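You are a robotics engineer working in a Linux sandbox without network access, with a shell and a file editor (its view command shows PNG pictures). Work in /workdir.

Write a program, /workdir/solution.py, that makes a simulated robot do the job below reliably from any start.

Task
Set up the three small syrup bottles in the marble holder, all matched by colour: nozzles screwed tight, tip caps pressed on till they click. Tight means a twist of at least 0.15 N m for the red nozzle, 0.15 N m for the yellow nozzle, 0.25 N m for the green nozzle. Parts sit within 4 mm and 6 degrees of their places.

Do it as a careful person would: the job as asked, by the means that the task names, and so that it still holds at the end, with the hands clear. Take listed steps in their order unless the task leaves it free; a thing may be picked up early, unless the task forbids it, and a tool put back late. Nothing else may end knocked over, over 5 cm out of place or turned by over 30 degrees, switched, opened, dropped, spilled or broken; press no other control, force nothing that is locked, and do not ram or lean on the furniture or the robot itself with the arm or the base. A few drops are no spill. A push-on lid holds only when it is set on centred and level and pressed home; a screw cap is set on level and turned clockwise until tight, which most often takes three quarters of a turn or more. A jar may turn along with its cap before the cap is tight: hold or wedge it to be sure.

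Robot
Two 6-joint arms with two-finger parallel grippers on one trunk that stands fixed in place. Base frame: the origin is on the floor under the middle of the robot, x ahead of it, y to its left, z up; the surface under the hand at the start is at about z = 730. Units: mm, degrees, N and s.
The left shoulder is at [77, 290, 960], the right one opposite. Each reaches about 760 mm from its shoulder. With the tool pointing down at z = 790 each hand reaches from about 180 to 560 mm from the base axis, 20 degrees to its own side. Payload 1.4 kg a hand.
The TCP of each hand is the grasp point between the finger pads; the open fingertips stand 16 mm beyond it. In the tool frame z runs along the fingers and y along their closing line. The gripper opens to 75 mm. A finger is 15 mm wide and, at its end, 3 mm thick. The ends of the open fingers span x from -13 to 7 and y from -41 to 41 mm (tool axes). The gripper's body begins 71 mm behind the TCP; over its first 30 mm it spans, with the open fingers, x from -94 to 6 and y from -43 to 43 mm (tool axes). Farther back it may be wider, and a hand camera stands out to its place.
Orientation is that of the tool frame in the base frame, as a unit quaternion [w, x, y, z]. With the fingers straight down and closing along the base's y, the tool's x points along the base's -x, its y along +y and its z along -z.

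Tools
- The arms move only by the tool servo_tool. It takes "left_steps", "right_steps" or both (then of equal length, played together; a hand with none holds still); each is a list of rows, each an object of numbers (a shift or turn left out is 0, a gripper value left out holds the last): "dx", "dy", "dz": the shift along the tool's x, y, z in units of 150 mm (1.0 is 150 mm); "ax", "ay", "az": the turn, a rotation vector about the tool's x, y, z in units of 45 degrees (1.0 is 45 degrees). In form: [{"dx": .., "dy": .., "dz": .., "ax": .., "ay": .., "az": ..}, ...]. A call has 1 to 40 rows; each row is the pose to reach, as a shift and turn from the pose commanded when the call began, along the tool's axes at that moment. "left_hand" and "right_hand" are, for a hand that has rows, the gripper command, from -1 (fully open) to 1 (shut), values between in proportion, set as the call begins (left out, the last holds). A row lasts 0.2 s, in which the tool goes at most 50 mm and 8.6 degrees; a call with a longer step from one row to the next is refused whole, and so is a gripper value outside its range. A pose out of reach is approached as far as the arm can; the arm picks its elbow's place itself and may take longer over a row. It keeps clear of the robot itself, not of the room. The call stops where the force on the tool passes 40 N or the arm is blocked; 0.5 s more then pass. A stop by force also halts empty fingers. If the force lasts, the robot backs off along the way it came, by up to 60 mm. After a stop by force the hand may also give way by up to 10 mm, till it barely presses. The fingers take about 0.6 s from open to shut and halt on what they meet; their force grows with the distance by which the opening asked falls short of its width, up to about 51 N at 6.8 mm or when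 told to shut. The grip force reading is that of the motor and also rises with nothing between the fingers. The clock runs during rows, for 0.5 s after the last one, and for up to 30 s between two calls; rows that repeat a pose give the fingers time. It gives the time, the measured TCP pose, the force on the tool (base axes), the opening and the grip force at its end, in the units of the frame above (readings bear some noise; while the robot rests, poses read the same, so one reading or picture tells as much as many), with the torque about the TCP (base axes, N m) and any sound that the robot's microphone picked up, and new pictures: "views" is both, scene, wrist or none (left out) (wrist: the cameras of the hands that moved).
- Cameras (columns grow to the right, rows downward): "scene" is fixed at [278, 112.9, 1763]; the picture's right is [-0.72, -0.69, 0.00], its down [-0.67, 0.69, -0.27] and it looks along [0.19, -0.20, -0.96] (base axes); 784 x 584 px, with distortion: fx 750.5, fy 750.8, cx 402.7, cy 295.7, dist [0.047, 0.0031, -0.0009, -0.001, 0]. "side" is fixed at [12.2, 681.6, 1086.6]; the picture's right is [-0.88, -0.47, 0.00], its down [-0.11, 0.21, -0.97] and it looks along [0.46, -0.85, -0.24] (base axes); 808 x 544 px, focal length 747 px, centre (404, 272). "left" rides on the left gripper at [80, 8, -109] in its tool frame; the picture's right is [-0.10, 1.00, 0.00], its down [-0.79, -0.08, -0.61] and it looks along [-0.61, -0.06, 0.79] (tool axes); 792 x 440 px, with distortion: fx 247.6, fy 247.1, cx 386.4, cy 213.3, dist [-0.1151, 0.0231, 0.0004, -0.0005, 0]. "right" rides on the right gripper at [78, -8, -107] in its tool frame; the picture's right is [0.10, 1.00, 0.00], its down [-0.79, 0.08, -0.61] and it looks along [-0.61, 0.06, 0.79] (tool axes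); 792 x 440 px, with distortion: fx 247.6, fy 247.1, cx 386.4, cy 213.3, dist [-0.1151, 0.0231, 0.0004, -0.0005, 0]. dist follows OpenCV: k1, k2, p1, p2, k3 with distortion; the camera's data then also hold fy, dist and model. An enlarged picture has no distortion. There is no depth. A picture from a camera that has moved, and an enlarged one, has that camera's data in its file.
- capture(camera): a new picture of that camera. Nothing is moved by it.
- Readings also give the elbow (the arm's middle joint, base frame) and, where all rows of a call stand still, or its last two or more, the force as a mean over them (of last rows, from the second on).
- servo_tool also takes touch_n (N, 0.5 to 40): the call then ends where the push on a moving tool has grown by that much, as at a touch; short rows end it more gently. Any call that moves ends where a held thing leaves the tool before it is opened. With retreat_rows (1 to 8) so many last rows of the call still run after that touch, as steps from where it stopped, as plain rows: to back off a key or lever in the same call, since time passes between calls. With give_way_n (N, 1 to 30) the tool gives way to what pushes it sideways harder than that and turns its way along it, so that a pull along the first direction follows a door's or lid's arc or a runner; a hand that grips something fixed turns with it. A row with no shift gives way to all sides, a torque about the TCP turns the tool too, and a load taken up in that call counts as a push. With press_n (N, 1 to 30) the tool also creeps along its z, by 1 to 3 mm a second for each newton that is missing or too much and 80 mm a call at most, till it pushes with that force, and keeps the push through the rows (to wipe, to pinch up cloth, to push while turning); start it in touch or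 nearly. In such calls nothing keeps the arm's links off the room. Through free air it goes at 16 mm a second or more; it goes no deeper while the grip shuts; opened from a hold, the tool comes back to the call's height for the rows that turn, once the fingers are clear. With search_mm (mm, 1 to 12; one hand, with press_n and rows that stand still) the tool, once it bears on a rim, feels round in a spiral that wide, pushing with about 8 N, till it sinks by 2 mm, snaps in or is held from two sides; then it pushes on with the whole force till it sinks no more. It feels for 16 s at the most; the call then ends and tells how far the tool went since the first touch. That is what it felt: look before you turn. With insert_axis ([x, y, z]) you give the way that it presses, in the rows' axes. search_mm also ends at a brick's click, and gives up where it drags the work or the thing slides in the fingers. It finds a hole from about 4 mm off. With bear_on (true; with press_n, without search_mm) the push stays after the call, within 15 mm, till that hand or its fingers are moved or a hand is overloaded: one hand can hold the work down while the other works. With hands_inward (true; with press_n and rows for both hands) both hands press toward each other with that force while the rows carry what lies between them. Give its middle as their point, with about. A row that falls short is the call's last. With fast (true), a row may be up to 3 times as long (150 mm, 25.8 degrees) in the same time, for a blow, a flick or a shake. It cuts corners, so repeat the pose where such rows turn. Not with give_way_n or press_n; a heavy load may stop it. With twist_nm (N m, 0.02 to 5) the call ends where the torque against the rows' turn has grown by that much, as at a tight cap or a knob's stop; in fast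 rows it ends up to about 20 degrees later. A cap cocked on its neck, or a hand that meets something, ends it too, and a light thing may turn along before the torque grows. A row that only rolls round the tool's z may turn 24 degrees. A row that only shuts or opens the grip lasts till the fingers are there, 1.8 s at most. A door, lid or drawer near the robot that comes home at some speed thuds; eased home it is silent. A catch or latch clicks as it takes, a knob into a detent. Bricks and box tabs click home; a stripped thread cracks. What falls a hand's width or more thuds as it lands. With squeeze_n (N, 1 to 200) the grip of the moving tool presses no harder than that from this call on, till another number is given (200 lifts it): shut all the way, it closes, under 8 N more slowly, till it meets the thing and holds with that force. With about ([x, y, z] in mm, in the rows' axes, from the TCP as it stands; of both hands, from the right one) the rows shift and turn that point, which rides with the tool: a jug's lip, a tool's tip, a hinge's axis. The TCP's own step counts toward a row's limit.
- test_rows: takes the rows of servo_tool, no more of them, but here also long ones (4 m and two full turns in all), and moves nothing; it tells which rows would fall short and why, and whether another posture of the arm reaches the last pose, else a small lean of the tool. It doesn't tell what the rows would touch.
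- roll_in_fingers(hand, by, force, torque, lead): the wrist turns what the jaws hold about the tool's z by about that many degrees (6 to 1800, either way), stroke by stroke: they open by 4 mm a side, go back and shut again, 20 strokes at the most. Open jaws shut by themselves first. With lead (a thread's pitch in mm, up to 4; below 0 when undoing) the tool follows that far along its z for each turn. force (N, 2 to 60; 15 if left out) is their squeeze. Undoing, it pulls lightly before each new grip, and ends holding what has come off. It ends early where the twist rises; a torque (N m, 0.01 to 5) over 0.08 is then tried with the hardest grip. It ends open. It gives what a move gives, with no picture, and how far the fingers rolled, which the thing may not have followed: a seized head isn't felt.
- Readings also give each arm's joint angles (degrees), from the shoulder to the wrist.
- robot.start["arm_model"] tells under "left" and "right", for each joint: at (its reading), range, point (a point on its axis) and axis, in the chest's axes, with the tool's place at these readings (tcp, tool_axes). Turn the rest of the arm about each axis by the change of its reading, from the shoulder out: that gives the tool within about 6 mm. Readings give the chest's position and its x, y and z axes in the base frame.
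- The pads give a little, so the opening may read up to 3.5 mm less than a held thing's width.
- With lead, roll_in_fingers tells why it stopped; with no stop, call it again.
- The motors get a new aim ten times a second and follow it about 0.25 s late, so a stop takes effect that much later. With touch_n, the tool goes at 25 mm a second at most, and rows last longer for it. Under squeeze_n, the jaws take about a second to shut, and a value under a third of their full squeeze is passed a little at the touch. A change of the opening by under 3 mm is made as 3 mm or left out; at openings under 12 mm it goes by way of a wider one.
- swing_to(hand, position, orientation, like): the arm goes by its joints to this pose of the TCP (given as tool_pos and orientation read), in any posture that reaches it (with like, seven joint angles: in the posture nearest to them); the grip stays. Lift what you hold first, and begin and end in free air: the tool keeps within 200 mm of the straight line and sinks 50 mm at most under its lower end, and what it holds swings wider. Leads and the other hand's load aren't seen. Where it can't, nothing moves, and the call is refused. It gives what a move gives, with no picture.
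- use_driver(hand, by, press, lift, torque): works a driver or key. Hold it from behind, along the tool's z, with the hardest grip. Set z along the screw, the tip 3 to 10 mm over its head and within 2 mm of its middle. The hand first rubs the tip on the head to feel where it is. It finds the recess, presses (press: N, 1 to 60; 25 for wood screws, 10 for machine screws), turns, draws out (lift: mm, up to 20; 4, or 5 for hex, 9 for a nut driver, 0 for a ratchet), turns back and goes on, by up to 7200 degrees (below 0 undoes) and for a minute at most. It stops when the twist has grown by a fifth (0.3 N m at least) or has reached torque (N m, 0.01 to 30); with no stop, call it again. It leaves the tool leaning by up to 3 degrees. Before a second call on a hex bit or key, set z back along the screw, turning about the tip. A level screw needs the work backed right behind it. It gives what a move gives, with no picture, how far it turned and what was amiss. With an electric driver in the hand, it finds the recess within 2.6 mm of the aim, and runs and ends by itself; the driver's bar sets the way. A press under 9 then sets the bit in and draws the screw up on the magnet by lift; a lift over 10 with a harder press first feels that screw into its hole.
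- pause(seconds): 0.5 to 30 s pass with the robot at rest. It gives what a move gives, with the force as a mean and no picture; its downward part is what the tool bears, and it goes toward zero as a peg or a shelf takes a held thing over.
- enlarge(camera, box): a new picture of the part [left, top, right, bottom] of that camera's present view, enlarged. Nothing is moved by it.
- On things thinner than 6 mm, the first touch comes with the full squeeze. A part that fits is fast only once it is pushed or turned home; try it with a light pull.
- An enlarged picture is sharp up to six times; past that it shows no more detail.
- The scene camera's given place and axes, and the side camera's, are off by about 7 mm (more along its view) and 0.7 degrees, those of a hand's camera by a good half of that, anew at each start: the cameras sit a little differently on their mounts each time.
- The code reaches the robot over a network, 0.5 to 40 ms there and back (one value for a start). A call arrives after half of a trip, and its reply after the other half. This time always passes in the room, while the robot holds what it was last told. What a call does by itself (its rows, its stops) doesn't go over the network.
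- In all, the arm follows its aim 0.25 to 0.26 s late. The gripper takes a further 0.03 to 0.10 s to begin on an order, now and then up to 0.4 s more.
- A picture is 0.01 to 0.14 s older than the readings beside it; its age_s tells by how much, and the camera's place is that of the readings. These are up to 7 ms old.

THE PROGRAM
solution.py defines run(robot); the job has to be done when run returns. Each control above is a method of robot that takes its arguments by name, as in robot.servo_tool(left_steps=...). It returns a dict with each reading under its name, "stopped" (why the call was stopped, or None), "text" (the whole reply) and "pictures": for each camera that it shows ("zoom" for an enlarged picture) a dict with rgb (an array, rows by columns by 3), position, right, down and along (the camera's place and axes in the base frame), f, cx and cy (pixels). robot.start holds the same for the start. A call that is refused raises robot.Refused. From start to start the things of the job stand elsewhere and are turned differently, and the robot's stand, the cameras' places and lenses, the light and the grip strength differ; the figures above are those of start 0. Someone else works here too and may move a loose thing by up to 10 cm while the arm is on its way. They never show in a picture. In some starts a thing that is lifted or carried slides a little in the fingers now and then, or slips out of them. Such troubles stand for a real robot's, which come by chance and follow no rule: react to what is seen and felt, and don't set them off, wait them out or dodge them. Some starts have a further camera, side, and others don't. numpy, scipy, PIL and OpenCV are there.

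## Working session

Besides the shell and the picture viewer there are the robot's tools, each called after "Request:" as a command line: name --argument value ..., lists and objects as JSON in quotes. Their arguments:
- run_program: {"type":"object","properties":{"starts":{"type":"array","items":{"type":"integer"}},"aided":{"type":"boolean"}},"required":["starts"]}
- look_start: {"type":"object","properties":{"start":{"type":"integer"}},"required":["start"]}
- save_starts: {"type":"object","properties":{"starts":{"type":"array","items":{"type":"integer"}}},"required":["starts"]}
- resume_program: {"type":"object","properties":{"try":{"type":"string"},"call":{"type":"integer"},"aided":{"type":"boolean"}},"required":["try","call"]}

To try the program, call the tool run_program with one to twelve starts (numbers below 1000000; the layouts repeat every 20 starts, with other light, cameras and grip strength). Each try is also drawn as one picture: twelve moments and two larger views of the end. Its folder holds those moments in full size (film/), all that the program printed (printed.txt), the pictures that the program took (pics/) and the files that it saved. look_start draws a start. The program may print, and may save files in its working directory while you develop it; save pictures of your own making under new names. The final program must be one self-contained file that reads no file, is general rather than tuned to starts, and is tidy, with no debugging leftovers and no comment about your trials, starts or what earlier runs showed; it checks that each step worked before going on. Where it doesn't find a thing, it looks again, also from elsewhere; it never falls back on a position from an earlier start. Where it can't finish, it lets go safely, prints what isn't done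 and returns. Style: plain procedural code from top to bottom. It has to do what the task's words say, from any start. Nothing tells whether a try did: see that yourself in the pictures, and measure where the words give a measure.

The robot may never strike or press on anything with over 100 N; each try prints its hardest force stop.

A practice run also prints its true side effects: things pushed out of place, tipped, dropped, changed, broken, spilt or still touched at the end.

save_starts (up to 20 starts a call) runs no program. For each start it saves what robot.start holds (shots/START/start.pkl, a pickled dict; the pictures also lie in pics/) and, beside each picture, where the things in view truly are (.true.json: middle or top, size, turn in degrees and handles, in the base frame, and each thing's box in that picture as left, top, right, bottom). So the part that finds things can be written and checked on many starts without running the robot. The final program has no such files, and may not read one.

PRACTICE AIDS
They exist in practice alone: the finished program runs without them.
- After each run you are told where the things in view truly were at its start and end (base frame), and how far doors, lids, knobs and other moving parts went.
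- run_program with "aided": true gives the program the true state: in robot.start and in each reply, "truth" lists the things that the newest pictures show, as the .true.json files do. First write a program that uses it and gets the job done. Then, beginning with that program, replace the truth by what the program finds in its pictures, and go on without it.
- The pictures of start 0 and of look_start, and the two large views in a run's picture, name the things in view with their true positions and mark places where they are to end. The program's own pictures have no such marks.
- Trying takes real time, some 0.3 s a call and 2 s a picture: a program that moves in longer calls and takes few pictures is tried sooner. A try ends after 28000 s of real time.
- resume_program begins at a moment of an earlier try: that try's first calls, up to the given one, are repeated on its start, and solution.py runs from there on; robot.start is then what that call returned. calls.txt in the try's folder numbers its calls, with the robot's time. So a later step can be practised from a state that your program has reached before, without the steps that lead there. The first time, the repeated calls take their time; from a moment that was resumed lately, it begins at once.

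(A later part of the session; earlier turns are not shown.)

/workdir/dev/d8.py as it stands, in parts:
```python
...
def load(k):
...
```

```bash
cd /workdir; cat src/d_plan.py; cat dev/x.py; cat solution.py; cat dev/build.sh
```

```text
# ---------------------------------------------------------------- planning

TRAVEL_HEIGHT = 126.0
PARK = DEG * np.array([-30, 5, 102, 70, 90, -30])
SURVEY = DEG * np.array([[-5, 15, 103, 47, 73, -42], [51, 11, 119, 37, 122, -96], [52, 18, 91, 61, 94, 44],
                         [50, 28, 80, 73, 111, 70], [1, 13, 120, 58, 59, 70]])
# The gripper's body, motor, camera and camera stalk as balls (x, y, z, radius).
HAND_BALLS = np.array([(x, y, -72, 18) for x in (-78, -44, -10) for y in (-42, 0, 42)]
                      + [(-44, 0, z, 33) for z in (-110, -140, -170)] + [(90, 0, -118, 26)]
                      + [(x, 0, -125, 12) for x in (5, 30, 55)], float)


@cache
def hand_balls(gap):
    """Balls that make up a gripper; those of the fingers are points on their surface."""
    points = []
    for z in (15, 9, 2, -6, -15, -25, -36, -50):
        far = np.interp(z, (-50, -38, -12, 15), (-94, -60, -27, -5))
        thickness = np.interp(z, (-48, -12, 15), (25, 7, 3))
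        points += [(x, s * (gap / 2 + out), z, 0) for x in np.linspace(7, far, int((7 - far) / 14) + 2)
                   for s in (-1, 1) for out in (0, thickness)]
    return np.vstack([points, HAND_BALLS])


def arm_balls(hand, q, gap, load=()):
    """Balls in the base frame that make up an arm, and the parts (kind, pose in the hand) in it."""
    c = world.calibration[hand]
    T, elbow, pitch, wrist = links(hand, q + joint_errors(hand, q, c))
    own = hand_balls(round(gap))
    points = [apply(T, own[:, :3]), np.linspace(pitch, elbow, 6), [wrist, (wrist + pitch) / 2]]
    points += [apply(T @ at, np.vstack(SOLIDS[kind])[::2]) for kind, at in load]
    points = apply(foot_error(hand, c), np.vstack(points))
    return points, np.r_[own[:, 3], np.full(8, 42), np.zeros(len(points) - len(own) - 8)]


def load_of(hand):
    return [(thing.kind, thing.at) for thing in world.things.values() if thing.hand == hand]


def other_hand(hand):
    return HANDS[hand == "left"]


def clearance(points, radii, things):
    """The least distance from balls to these things."""
    return min([(distance_to(thing, points) - radii).min() for thing in things] + [99])


def intrusion(points, radii):
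    """How deep balls reach into what is charted, or into the robot's trunk."""
    rows = np.clip(np.searchsorted(CHART_X, points[:, 0]), 0, len(CHART_X) - 1)
    columns = np.clip(np.searchsorted(CHART_Y, points[:, 1]), 0, len(CHART_Y) - 1)
    trunk = np.minimum(130 - points[:, 0], 200 - abs(points[:, 1])) + radii
    return max((TABLE + world.chart[rows, columns] - points[:, 2] + radii).max() / 3, trunk.max(), 0)


def arm_distance(points, radii, other):
    """The least distance from balls to an arm's balls."""
    squares = (points ** 2).sum(1)[:, None] + (other[0] ** 2).sum(1) - 2 * points @ other[0].T
    return (np.sqrt(np.maximum(squares, 0)) - radii[:, None] - other[1]).min()


def resting_things(but=()):
    return [thing for thing in world.things.values()
            if thing.hand is None and all(thing is not spared for spared in but)]


def reach_cost(hand, T):
    """The joint angles for a pose, and a cost for nearness to their limits; infinite beyond them."""
    q = joints_for(hand, T)
    room = joint_room(hand, q) / DEG
    return q, np.inf if room < 2 else 0.15 * max(12 - room, 0) ** 2


def pose_cost(hand, T, gap, load=(), but=()):
    """How bad it would be to have a hand at T, amid all things but these."""
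    q, cost = reach_cost(hand, T)
    if cost < np.inf:
        points, radii = arm_balls(hand, q, gap, load)
        room = clearance(points, radii, resting_things(but))
        bulky = radii > 0
        room = min(room, (points[bulky, 2] - radii[bulky]).min() - TABLE)
        cost += np.inf if room < 1.5 else 0.2 * max(14 - room, 0) ** 2 + intrusion(points, radii)
    return cost


def between(start, end, most):
    """Joint angles from start to end in steps of at most this angle."""
    n = int(np.ceil(max(abs(end - start).max() / most, 1)))
    return [start + (end - start) * k / n for k in range(1, n + 1)]


def travel(hand, goal):
    """Takes a hand to these joint angles, high above the table and clear of all that is known."""
    start, load, things = joints(hand), load_of(hand), resting_things()
    mate = other_hand(hand)
    mate_balls = arm_balls(mate, joints(mate), gap_of(mate), load_of(mate))
    mate_balls = [column[mate_balls[1] > 0] for column in mate_balls[:1]] + [mate_balls[1][mate_balls[1] > 0] + 12]

    def margins(q):
        points, radii = arm_balls(hand, q, gap_of(hand), load)
        upright = [(true_tool(hand, q) @ at)[2, 2] for kind, at in load if kind == "bottle"]
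        return np.array([clearance(points, radii, things) - 22, -intrusion(points, radii),
                         arm_distance(points, radii, mate_balls) - 25, 300 * (min(upright + [1]) - 0.93),
                         (points[:, 2] - radii).min() - TABLE - TRAVEL_HEIGHT])

    def raised(q, extra):
        T, path = true_tool(hand, q), [q]
        for rise in np.arange(12, max(-margins(q)[4], 0) + extra + 12, 12):
            higher = joints_for(hand, shift(0, 0, rise) @ T)
            if joint_room(hand, higher) > 1 * DEG:
                path.append(higher)
        return path

    allowed = np.minimum(np.minimum(margins(start), margins(goal)), 0) - 2
    random, best = np.random.default_rng(0), (np.inf, None)
    for trial in range(60):
        extra = (0, 25, 60)[trial % 3]
        up, down = raised(start, extra), raised(goal, extra)[::-1]
        via = (up[-1] + down[0]) / 2
        if trial >= 3:
            T = nudged(true_tool(hand, via), random.normal(0, 1, 6) * (70, 70, 40, 0.1, 0.2, 0.4))
            via = np.clip(joints_for(hand, T), LIMITS[:, 0] + 10 * DEG, LIMITS[:, 1] - 10 * DEG)
        across = between(up[-1], via, 3.5 * DEG) + between(via, down[0], 3.5 * DEG)
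        path = up[1:] + across + down[1:]
        lacks = np.array([np.maximum(-margins(q), 0) for q in path])
        excess = np.maximum(lacks + allowed, 0).max(0).sum()
        cost = 10 * excess + lacks[:, :3].sum() / 10 + lacks[len(up) - 1:][:len(across), 4].max() + len(path) / 3
        if cost < best[0]:
            best = cost, path, excess
        if best[2] == 0 and best[0] < 25 + trial:
            break
    if best[2] > 14:
        raise Trouble(f"no free way for the {hand} hand")
    if follow(hand, [true_tool(hand, q) for q in best[1]]):
        raise Trouble(f"the {hand} hand was stopped on its way: {world.now['stopped']}")


def pointing(heading, tilt):
    """The tool leaning from straight down, its fingers toward the heading and closing level."""
    return spin(UP * heading) @ spin(EY * (np.pi - tilt))


def survey():
    """Both hands look over the table; gives the pictures, and one of each hand's open fingers."""
    sights, finger_looks = [], []
    for hand in HANDS:
        follow(hand, joint_line(hand, PARK))
    for hand in HANDS:
        set_gap(hand, 0)
        for k, q in enumerate(SURVEY):
            follow(hand, joint_line(hand, q))
            sights.append(take_look(hand))
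            if k == 2:
                set_gap(hand, 75)
                finger_looks.append(zoom_on(hand, apply(tool(hand), box((7, -25), (-50, 50), (16, -25)))))
                set_gap(hand, 0)
        follow(hand, joint_line(hand, PARK))
    return sights, finger_looks


def begin(robot):
    world.robot, world.now, world.things, world.wood = robot, dict(robot.start), {}, {}
    world.calibration = {hand: np.zeros(len(CALIBRATION_SD)) for hand in HANDS}
    world.mount = {hand: inverse(read_pose(hand)) @ given_pose(robot.start["pictures"][hand]) for hand in HANDS}
    world.lens = {hand: make_look(hand, robot.start["pictures"][hand]) for hand in HANDS}
    world.wood = {}


import os; os.environ['OPENBLAS_NUM_THREADS']='1'
import sys, signal, pickle, time
sys.path.insert(0,'/workdir/dev')
import numpy as np
np.set_printoptions(precision=2,suppress=True,linewidth=170)
def guard(sec):
    def boom(*a): raise TimeoutError('wall-clock guard')
    signal.signal(signal.SIGALRM,boom); signal.alarm(sec)
def instrument(core):
    w=core.world; plain=core.order; w.calls=0; w.verbose=False
    def order(control,**k):
        r=plain(control,**k); w.calls+=1
        if w.verbose or r.get('stopped'): print('   [%d]'%w.calls,control,{a:b for a,b in k.items() if 'steps' not in a},'stopped:',r.get('stopped'))
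        return r
    core.order=order
def checkpoint(w,name):
    pickle.dump({k:v for k,v in vars(w).items() if k not in('robot','now')},open(name+'.pkl','wb')); print('checkpoint',name,'call',w.calls,flush=True)
def restore(w,robot,path):
    vars(w).update(pickle.load(open(path,'rb'))); w.robot=robot; w.now=dict(robot.start)
def tru(w,word):
    return ' '.join('%s %s yaw %s tilt %s|'%(t['name'][:12],t['centre'],t['yaw'],t['tilt']) for t in w.now.get('truth',[]) if any(x in t['name'] for x in word))
import sys; sys.path.insert(0,'/workdir/dev')
from x import *
import core; instrument(core)
from core import *
def show(h,tag=''):
    T=tool(h); F=np.array(world.now[h+'_wrist_force']); M=np.array(world.now[h+'_ft_torque']); j7=(M+np.cross(T[:3,0]*.044,F))@T[:3,2]
    t={x['name']:x for x in world.now['truth']}; b=t.get('small tea syrup bottle'); n=t.get('yellow nozzle')
    print(tag,'q7 %.0f'%(joints(h)[5]/DEG),T[:3,3].round(1),'F',F,'Mz %.2f j7 %.2f'%(M[2],j7),'gap',gap_of(h),*['%s %s y%d t%d'%(c,x['centre'],x['yaw'],x['tilt']) for c,x in (('B',b),('N',n)) if x],flush=True)
def run(robot):
    guard(900); restore(world,robot,'/workdir/runs/009_start0/c2.pkl')
    h='left'; N=world.things['nozzle','yellow']; B=world.things['bottle','yellow']
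    print(place_of(N)[:3,3]-B.at[:3,3])
    for stroke in range(3):
        top=place_of(N)[2,3]; set_gap(h,54); show(h,'open')
        G=lambda a: shift(B.at[0,3],B.at[1,3],top+15)@pointing(a,0)@shift(-1,0,0)
        a=min(np.arange(-180,180,5)*DEG,key=lambda a:abs(joints_for(h,G(a))[5]-100*DEG))
        T=tool(h); a0=np.arctan2(-T[1,0],-T[0,0]); a=a0+(a-a0)%(2*np.pi)
        settle(h,G(a0),1.5); show(h,'back0')
        follow(h,[G(x) for x in np.linspace(a0,a,30)[1:]]); settle(h,G(a)); show(h,'back')
        set_gap(h,0,200); show(h,'shut'); N.at=inverse(tool(h))@shift(B.at[0,3],B.at[1,3],top)
        for i in range(7):
            s=follow(h,line(tool(h),tool(h)@N.at@spin(-UP*29*DEG)@inverse(N.at),about=N.at[:3,3]),press_n=(12,12,28)[stroke]); show(h,'turn')
        checkpoint(world,'s%d'%stroke)
    set_gap(h,54); show(h,'open'); take_look(h)
#!/bin/sh
cat /workdir/src/[a-z]_*.py > /workdir/dev/core.py
```

View /workdir/start0/pics/000_side.png

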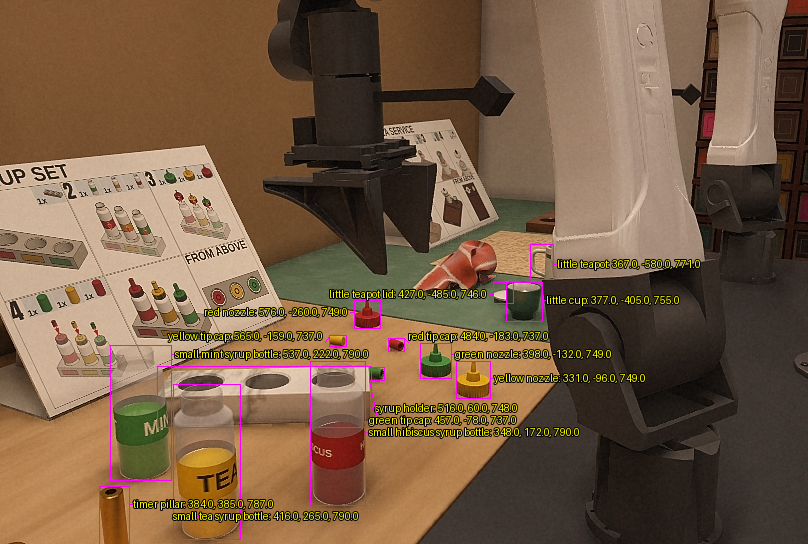

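```bash
cd /workdir; cat dev/vis.py | head -60; cat dev/t14.py; cat dev/d8.py; python3 - <<'E'
import json
for k in range(20):
    import glob
    f=glob.glob(f'shots/{k}/**/*scene*.true.json',recursive=True)[0]
    d=json.load(open(f))
    if k==0: print(json.dumps(d)[:2500])
    break
E
```

```text
from lib import *
UP=np.array([0,0,1.]); TABLE=730.
NOZZLE=[[(19.5,0),(19.5,14.4),(18.4,15.5)],[(8.3,15.5),(7.0,25.7)],[(3.3,25.7),(2.2,38.6)]]
CAP=[[(7,-10),(7,9.6),(6.6,10)]]
LABEL=[[(23.4,36),(23.4,66)]]
BOTTLE=[[(23.3,0),(23.3,96),(16,107)],[(16,107),(16,120)]]
HUE={'red':(1,0),'green':(-1,0),'yellow':(0,-1),'white':(-.3,1)}
def make_view(pic,ground):
    img=cv2.GaussianBlur(pic['rgb'].astype(np.float32),(0,0),0.7)/np.float32(ground)
    return dict(img=img,f=np.array([pic['f'],pic.get('fy',pic['f'])]),c=np.array([pic['cx'],pic['cy']])-PXO,dist=pic.get('dist',np.zeros(5)))
PXO=0.5
def to_pixels(view,xy):
    k1,k2,p1,p2,k3=view['dist']; x,y=xy[...,0],xy[...,1]; r2=x*x+y*y; g=1+r2*(k1+r2*(k2+r2*k3))
    return np.stack([x*g+2*p1*x*y+p2*(r2+2*x*x),y*g+p1*(r2+2*y*y)+2*p2*x*y],-1)*view['f']+view['c']
def flat(X): return X[...,:2]/np.maximum(X[...,2:],1.0)
def chroma(rgb):
    L=np.log(np.maximum(rgb,0)+0.07); return np.stack([L[...,0]-L[...,1],L[...,2]-L[...,1]],-1)
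def ring(r,z,a):
    c,s=np.cos(a),np.sin(a); return np.c_[r*c,r*s,np.full(len(a),z)],np.c_[-s,c,0*a],np.c_[c,s,0*a]
ANG=np.arange(48)*np.pi/24
def rim_lines(profile,eye,band=False):
    rho,az=np.hypot(eye[0],eye[1]),np.arctan2(eye[1],eye[0]); a=ANG+az
    pts=np.array([(0,profile[0][1])]+profile+[(0,profile[-1][1])],float); d=np.diff(pts,axis=0); nrm=np.c_[d[:,1],-d[:,0]]/np.hypot(*d.T)[:,None]
    face=nrm[:,:1]*(rho*np.cos(ANG)-pts[:-1,:1])+nrm[:,1:]*(eye[2]-pts[:-1,1:])>0
    out=[]
    for k in range(1,len(pts)-1):
        keep=face[1] if band else face[k-1]!=face[k]
        every=max(1,int(10/pts[k,0])); keep=keep&(np.arange(48)%every==0)
        P,T,O=ring(*pts[k],a[keep]); m=nrm[k-1]+nrm[k]
        out.append((P,T,UP*m[1]+O*m[0]*(not band)))
    for k in range(1,len(pts)-2):
        c=(pts[k,0]-nrm[k,1]*(eye[2]-pts[k,1])/nrm[k,0])/rho; n=int(np.hypot(*d[k])/2)
        for b in ([az+np.arccos(c),az-np.arccos(c)] if abs(c)<1 and n else []):
            e=np.array([np.cos(b),np.sin(b),0]); rz=pts[k]+d[k]*(np.arange(n)[:,None]+.5)/n
            out.append((rz[:,:1]*e+rz[:,1:]*UP,np.tile(d[k,0]*e+d[k,1]*UP,(n,1)),np.tile(nrm[k,0]*e+nrm[k,1]*UP,(n,1))))
    return [np.vstack(x) for x in zip(*out)]
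def solid(profile): return np.vstack([ring(r,z,ANG[::2])[0] for r,z in profile])
def within(corners,xy,margin=0.):
    hull=cv2.convexHull(np.float32(corners))[:,0].astype(float); e=np.roll(hull,-1,0)-hull
    n=np.c_[e[:,1],-e[:,0]]/(np.hypot(*e.T)[:,None]+1e-12)
    return (xy@n.T-(hull*n).sum(1)).max(-1)<margin
HOLD=dict(L=114.5,W=37.5,H=36.,pitch=72.,r=24.8)
def contour(kind,R,t):
    eye=-R.T@t
    if kind=='holder':
        out=[]; L,W,H=HOLD['L'],HOLD['W'],HOLD['H']
        for s in (-1,1):
            x=np.linspace(-108,108,22); y=np.linspace(-31,31,10)
            out.append((np.c_[x,0*x+s*W,0*x+H],np.tile([1.,0,0],(22,1)),np.tile([0,s,0.],(22,1))))
            out.append((np.c_[0*y+s*L,y,0*y+H],np.tile([0,1.,0],(10,1)),np.tile([s,0,0.],(10,1))))
        for k in (-1,0,1):
            P,T,O=ring(HOLD['r'],H,ANG[::2]); out.append((P+[k*HOLD['pitch'],0,0],T,-O))
        return [np.vstack(x) for x in zip(*out)]
    shape={'nozzle':NOZZLE,'cap':CAP,'bottle':LABEL}[kind]; out=[]
    for pr in shape:
        P,T,O=rim_lines(pr,eye,kind=='bottle'); keep=np.ones(len(P),bool)
        for o in shape:
            if o is not pr: keep&=~within(flat(solid(o)@R.T+t),flat(P@R.T+t),0.8/np.linalg.norm(t))
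        out.append((P[keep],T[keep],O[keep]))
    return [np.vstack(x) for x in zip(*out)]
from d8 import *
import cProfile,pstats
def report(k,S,tr):
    keys=[q for q in world.things if q[0]!='cap']
    A=np.array([world.things[q].at[:2,3] for q in keys]); B=np.array([tr[q[0],q[1] or 'white'][1][:2] for q in keys])
    ok=np.linalg.norm(A-B,axis=1)<40; A,B=A[ok],B[ok]
    a,b=A-A.mean(0),B-B.mean(0); th=np.arctan2((a[:,0]*b[:,1]-a[:,1]*b[:,0]).sum(),(a*b).sum()); G=turn(UP*th)[:2,:2]
    out=[]
    for q,(R,p) in tr.items():
        t=world.things.get((q[0],None if q[1]=='white' else q[1]))
        if t is None: out.append('%s%s MISSING'%(q[1][0],q[0][0])); continue
        e=G@(t.at[:2,3]-A.mean(0))+B.mean(0)-p[:2]; ax=0 if q[0]=='holder' else 2
        ang=np.degrees(np.arccos(np.clip(t.at[:3,ax]@R[:,ax],-1,1)))
        out.append('%s%s %.1f/%.2f'%(q[1][0],q[0][0],length(e),t.fit)+('/%.0f°'%ang if q[0] in('cap','holder') else ''))
    print(k,' '.join(out),flush=True)
if __name__=='__main__':
  for k in map(int,sys.argv[1:]):
    st,sc,S,Z,tr,L=load(k); t0=time.time()
    pr=cProfile.Profile(); pr.enable() if k==100 else 0
    make_sense_of(S,[z for z in Z if z.gap>70]); chart_table(S); pr.disable()
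    print('%.0fs'%(time.time()-t0),'lab %.1f'%(label_evidence(S,world.things['holder',None]) if ('holder',None) in world.things else 0),end=' '); report(k,S,tr)
    pickle.dump((world.calibration,world.things,world.chart),open(f'w{k}.pkl','wb'))
    if k==100: pstats.Stats(pr).sort_stats('cumtime').print_stats(22)
from x import *
import lib, vis, core
from core import *
STARTS=[0,1,2,3,4,5,6,7,12,13,17,18]
def load(k):
    st,L=pickle.load(open(f'../runs/008_start{k}/log.pkl','rb'))
    world.now=dict(st); world.wood={}; world.calibration={'left':np.zeros(18),'right':np.zeros(18),'scene':np.zeros(6)}
    world.mount={h:inverse(read_pose(h))@given_pose(st['pictures'][h]) for h in HANDS}
    world.things={}; world.hiding_margin=0.02
    out=[]
    for e in L:
        world.now.update(e['state']); out.append((e['pic'],dict(world.now),e['cam']))
    res={}
    for zoom in (0,1):
        for i,(p,s,c) in enumerate(out):
            if c=='scene': res[i]=None
            elif ('dist' not in p)==zoom:
                world.now=s; res[i]=make_look(c,p)
    looks=[res[i] for i in range(len(out))]
    S=[l for i,l in enumerate(looks) if i in (1,2,3,7,8,9,10,11,15,16)]; Z=[l for i,l in enumerate(looks) if i in (4,5,6,12,13,14)]
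    return st,looks[0],S,Z,vis.true_things(st['truth']),L
{"time_s": 0.0, "things": [{"name": "syrup holder", "centre": [516.0, 60.0, 748.0], "size": [230.0, 76.0, 36.0], "yaw": 32.0, "tilt": 0, "foot_top_z": [730.0, 766.0], "box": [216, 314, 395, 406]}, {"name": "small hibiscus syrup bottle", "centre": [348.0, 172.0, 790.0], "size": [47.0, 47.0, 120.0], "yaw": -35.0, "tilt": 0, "foot_top_z": [730.0, 850.0]}, {"name": "small tea syrup bottle", "centre": [416.0, 265.0, 790.0], "size": [47.0, 47.0, 120.0], "yaw": -103.0, "tilt": 0, "foot_top_z": [730.0, 850.0], "box": [212, 506, 265, 549]}, {"name": "small mint syrup bottle", "centre": [537.0, 222.0, 790.0], "size": [47.0, 47.0, 120.0], "yaw": -72.0, "tilt": 0, "foot_top_z": [730.0, 850.0], "box": [171, 410, 228, 454]}, {"name": "red nozzle", "centre": [576.0, -260.0, 749.0], "size": [39.0, 39.0, 39.0], "yaw": -46.0, "tilt": 0, "foot_top_z": [730.0, 769.0], "box": [421, 167, 448, 196]}, {"name": "red tip cap", "centre": [484.0, -183.0, 737.0], "size": [14.0, 14.0, 20.0], "yaw": -21.0, "tilt": 90, "foot_top_z": [730.0, 744.0], "box": [437, 250, 451, 266]}, {"name": "yellow nozzle", "centre": [331.0, -96.0, 749.0], "size": [39.0, 39.0, 39.0], "yaw": -42.0, "tilt": 0, "foot_top_z": [730.0, 769.0], "box": [468, 358, 497, 388]}, {"name": "yellow tip cap", "centre": [565.0, -159.0, 737.0], "size": [14.0, 14.0, 20.0], "yaw": -176.0, "tilt": 90, "foot_top_z": [730.0, 744.0], "box": [384, 224, 400, 240]}, {"name": "green nozzle", "centre": [398.0, -132.0, 749.0], "size": [39.0, 39.0, 39.0], "yaw": 95.0, "tilt": 0, "foot_top_z": [730.0, 769.0], "box": [450, 307, 478, 336]}, {"name": "green tip cap", "centre": [457.0, -78.0, 737.0], "size": [14.0, 14.0, 20.0], "yaw": 5.0, "tilt": 90, "foot_top_z": [730.0, 744.0], "box": [399, 314, 416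, 329]}, {"name": "infuser basket", "centre": [324.0, -485.0, 757.0], "size": [58.0, 58.0, 54.0], "yaw": -90.0, "tilt": 0, "foot_top_z": [730.0, 784.0], "box": [647, 156, 697, 206]}, {"name": "little teapot", "centre": [367.0, -580.0, 771.0], "size": [121.0, 60.0, 82.0], "yaw": 0.0, "tilt": 0, "foot_top_z": [730.0, 812.0], "box": [658, 83, 714, 149]}, {"name": "little cup", "centre": [377.0, -405.0, 755.0], "size": [56.0, 56.0, 50.0], "yaw": -90.0, "tilt": 0, "foot_top_z": [730.0, 780.0], "box": [585, 172, 629, 216]}, {"name": "little teapot lid", "centre": [427.0, -485.0, 746.0], "size": [58.0, 58.0, 32.0], "yaw": -90.0, "tilt": 0, "foot_top_z": [730.0, 762.0], "box": [590, 126, 631, 163]}, {"name": "timer pillar", "centre": [384.0, 385.0, 787.0
```

```bash
cd /workdir; ls runs | tail -5; tail -30 runs/010_start0/calls.txt | cut -c1-260; cat runs/010_start0/printed.txt | cut -c1-220
```

```text
008_start5
008_start6
008_start7
009_start0
010_start0
127 191.8 s servo_tool
128 192.6 s servo_tool
129 193.5 s servo_tool
130 198.1 s servo_tool
131 200.4 s servo_tool
132 201.9 s servo_tool
133 203.4 s servo_tool
134 205.1 s servo_tool
135 206.6 s servo_tool
136 208.2 s servo_tool
137 209.7 s servo_tool
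138 211.3 s servo_tool
139 212.8 s servo_tool
140 213.8 s servo_tool
141 214.5 s servo_tool
142 215.2 s servo_tool
143 216.0 s servo_tool
144 216.7 s servo_tool
145 221.3 s servo_tool
146 223.6 s servo_tool
147 225.1 s servo_tool
148 226.6 s servo_tool
149 228.2 s servo_tool
150 229.7 s servo_tool
151 231.3 s servo_tool
152 232.8 s servo_tool
153 234.4 s servo_tool
154 235.9 s servo_tool
155 236.8 s servo_tool
156 236.8 s capture
[ -0.39   2.14 109.31]
open q7 -117 [415.4 263.1 858. ] F [ 0.6 -0.7 -0.6] Mz 0.03 j7 0.01 gap 54.1 B [415.0, 267.0, 790.0] y-103 t0 N [415.0, 267.0, 861.0] y-121 t0
back0 q7 -118 [417.4 262.5 855.1] F [ 0.3  0.3 -0.6] Mz -0.01 j7 0.01 gap 54.1 B [415.0, 267.0, 790.0] y-103 t0 N [415.0, 267.0, 861.0] y-121 t0
back q7 99 [417.5 263.5 855.1] F [ 1.9  0.1 -0.6] Mz -0.03 j7 -0.05 gap 54.1 B [415.0, 267.0, 790.0] y-103 t0 N [415.0, 267.0, 861.0] y-121 t0
shut q7 99 [417.  264.2 854.6] F [1.4 0.4 0.7] Mz 0.01 j7 -0.07 gap 37.9 B [415.0, 267.0, 790.0] y-103 t0 N [416.0, 267.0, 861.0] y-121 t0
turn q7 70 [417.8 263.  853.2] F [-3.1 -0.2  8.8] Mz 0.02 j7 0.10 gap 37.9 B [417.0, 266.0, 790.0] y-116 t1 N [416.0, 266.0, 861.0] y-149 t1
turn q7 43 [418.  263.3 852.8] F [-2.8  1.  11.4] Mz 0.06 j7 0.05 gap 37.9 B [417.0, 266.0, 790.0] y-116 t1 N [416.0, 266.0, 861.0] y-178 t1
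turn q7 17 [418.2 262.9 852.7] F [-1.8 -0.4 11.4] Mz 0.02 j7 -0.03 gap 37.9 B [417.0, 265.0, 790.0] y-116 t1 N [416.0, 266.0, 861.0] y153 t1
turn q7 -8 [418.2 262.3 852.6] F [-0.9 -0.3 12.5] Mz 0.07 j7 -0.09 gap 37.9 B [417.0, 265.0, 790.0] y-117 t0 N [416.0, 265.0, 860.0] y124 t0
turn q7 -34 [418.3 262.1 852.4] F [ 0.1 -0.7 14.7] Mz 0.05 j7 -0.07 gap 37.9 B [417.0, 265.0, 790.0] y-117 t0 N [416.0, 265.0, 860.0] y95 t0
turn q7 -61 [417.6 262.4 852. ] F [-2.1  0.  14.9] Mz 0.04 j7 -0.12 gap 37.9 B [416.0, 265.0, 790.0] y-117 t1 N [416.0, 265.0, 860.0] y66 t1
turn q7 -89 [417.5 262.2 851.7] F [-0.5 -1.3 15.3] Mz 0.06 j7 -0.06 gap 37.9 B [416.0, 264.0, 790.0] y-117 t1 N [415.0, 264.0, 860.0] y37 t1
checkpoint s0 call 124
open q7 -89 [421.3 261.5 830.6] F [ 1.2 -1.6  0.5] Mz 0.04 j7 0.03 gap 53.9 B [417.0, 265.0, 790.0] y-117 t0 N [417.0, 265.0, 859.0] y37 t0
back0 q7 -89 [417.1 260.8 851.2] F [0.8 0.7 0.7] Mz -0.05 j7 0.08 gap 53.9 B [417.0, 265.0, 790.0] y-117 t0 N [417.0, 265.0, 859.0] y37 t0
back q7 99 [417.5 263.9 852.3] F [ 1.6 -0.9 -0.8] Mz -0.02 j7 -0.04 gap 53.9 B [417.0, 265.0, 790.0] y-117 t0 N [417.0, 265.0, 859.0] y37 t0
shut q7 99 [416.2 263.9 851.7] F [ 0.2 -0.8  0. ] Mz -0.01 j7 0.01 gap 37.9 B [415.0, 265.0, 790.0] y-117 t0 N [415.0, 265.0, 860.0] y37 t0
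turn q7 70 [416.  264.5 850.5] F [-1.4 -0.4  9.5] Mz 0.08 j7 -0.03 gap 37.9 B [415.0, 264.0, 790.0] y-126 t1 N [414.0, 265.0, 860.0] y8 t1
turn q7 43 [416.8 264.1 850.4] F [ 2.7 -0.3 12.5] Mz 0.07 j7 -0.17 gap 37.9 B [415.0, 264.0, 790.0] y-126 t1 N [414.0, 266.0, 859.0] y-20 t2
turn q7 17 [417.3 263.8 850. ] F [-2.7  0.1 11.7] Mz 0.08 j7 -0.06 gap 37.9 B [415.0, 264.0, 790.0] y-126 t1 N [414.0, 266.0, 859.0] y-49 t2
turn q7 -8 [418.  262.8 849.8] F [-0.8 -1.5 12.1] Mz 0.06 j7 -0.14 gap 37.9 B [415.0, 264.0, 790.0] y-127 t1 N [415.0, 265.0, 859.0] y-78 t1
turn q7 -34 [418.  261.8 849.3] F [-0.4 -2.4 15.2] Mz 0.04 j7 -0.12 gap 37.9 B [415.0, 263.0, 790.0] y-127 t0 N [415.0, 264.0, 858.0] y-107 t0
turn q7 -60 [417.9 261.  849. ] F [-2.2 -0.6 13. ] Mz 0.05 j7 -0.14 gap 37.9 B [415.0, 263.0, 790.0] y-127 t0 N [415.0, 263.0, 858.0] y-136 t0
turn q7 -89 [418.5 261.3 848.6] F [-1.1 -1.5 15.5] Mz 0.03 j7 -0.06 gap 37.9 B [417.0, 264.0, 790.0] y-132 t0 N [417.0, 264.0, 858.0] y-166 t0
checkpoint s1 call 139
open q7 -89 [422.6 261.5 829.1] F [ 0.5 -1.3  1.2] Mz 0.05 j7 -0.02 gap 53.9 B [418.0, 264.0, 790.0] y-132 t0 N [418.0, 264.0, 858.0] y-166 t0
back0 q7 -89 [417.8 261.1 849.4] F [ 1.4 -0.6  0.6] Mz 0.00 j7 0.07 gap 53.9 B [418.0, 264.0, 790.0] y-132 t0 N [418.0, 264.0, 858.0] y-166 t0
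back q7 99 [418.1 263.4 848.8] F [2.6 0.6 0.2] Mz -0.04 j7 -0.08 gap 53.9 B [418.0, 264.0, 790.0] y-132 t0 N [418.0, 264.0, 858.0] y-166 t0
shut q7 99 [416.9 264.  848.7] F [ 0.9 -0.3 -0.6] Mz -0.02 j7 -0.02 gap 37.7 B [416.0, 265.0, 790.0] y-132 t1 N [416.0, 265.0, 858.0] y-166 t1
turn q7 70 [416.8 263.4 846.8] F [-1.6  0.9 14.5] Mz 0.05 j7 0.01 gap 37.7 B [416.0, 263.0, 791.0] y-143 t2 N [414.0, 265.0, 858.0] y166 t2
turn q7 43 [418.3 264.6 845.9] F [-3.1  1.5 22.8] Mz 0.11 j7 -0.00 gap 37.7 B [416.0, 264.0, 791.0] y-143 t2 N [415.0, 266.0, 858.0] y137 t2
turn q7 17 [419.1 263.2 845.1] F [-2.   0.4 24.5] Mz 0.03 j7 -0.03 gap 37.7 B [416.0, 264.0, 791.0] y-143 t2 N [415.0, 266.0, 858.0] y109 t2
turn q7 -8 [418.7 262.2 844.5] F [-1.3 -1.9 25.6] Mz 0.17 j7 -0.29 gap 37.7 B [414.0, 263.0, 790.0] y-153 t1 N [414.0, 264.0, 857.0] y81 t1
turn q7 -33 [418.3 265.3 844.1] F [-0.5 -1.1 29.4] Mz 0.16 j7 -0.21 gap 37.7 B [415.0, 269.0, 790.0] y179 t0 N [414.0, 269.0, 857.0] y52 t0
turn q7 -60 [422.8 261.2 843.4] F [-2.1 -2.3 30. ] Mz 0.16 j7 -0.27 gap 37.7 B [421.0, 265.0, 790.0] y151 t1 N [420.0, 265.0, 857.0] y22 t1
turn q7 -88 [423.4 258.9 841.5] F [-3.1 -3.1 30.2] Mz 0.18 j7 -0.26 gap 37.9 B [424.0, 261.0, 790.0] y125 t1 N [423.0, 262.0, 857.0] y-7 t1
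checkpoint s2 call 154
   [155] servo_tool {'squeeze_n': 200, 'left_hand': -0.43999999999999995} stopped: stopped in row 1 (left hand): the force on the tool passed its limit at 40 N (the readings are from after the stop); the commanded pose i
open q7 -90 [423.8 269.2 811. ] F [0.8 0.3 0.1] Mz -0.01 j7 0.04 gap 53.9 B [424.0, 261.0, 790.0] y122 t0 N [424.0, 261.0, 857.0] y-9 t0
```

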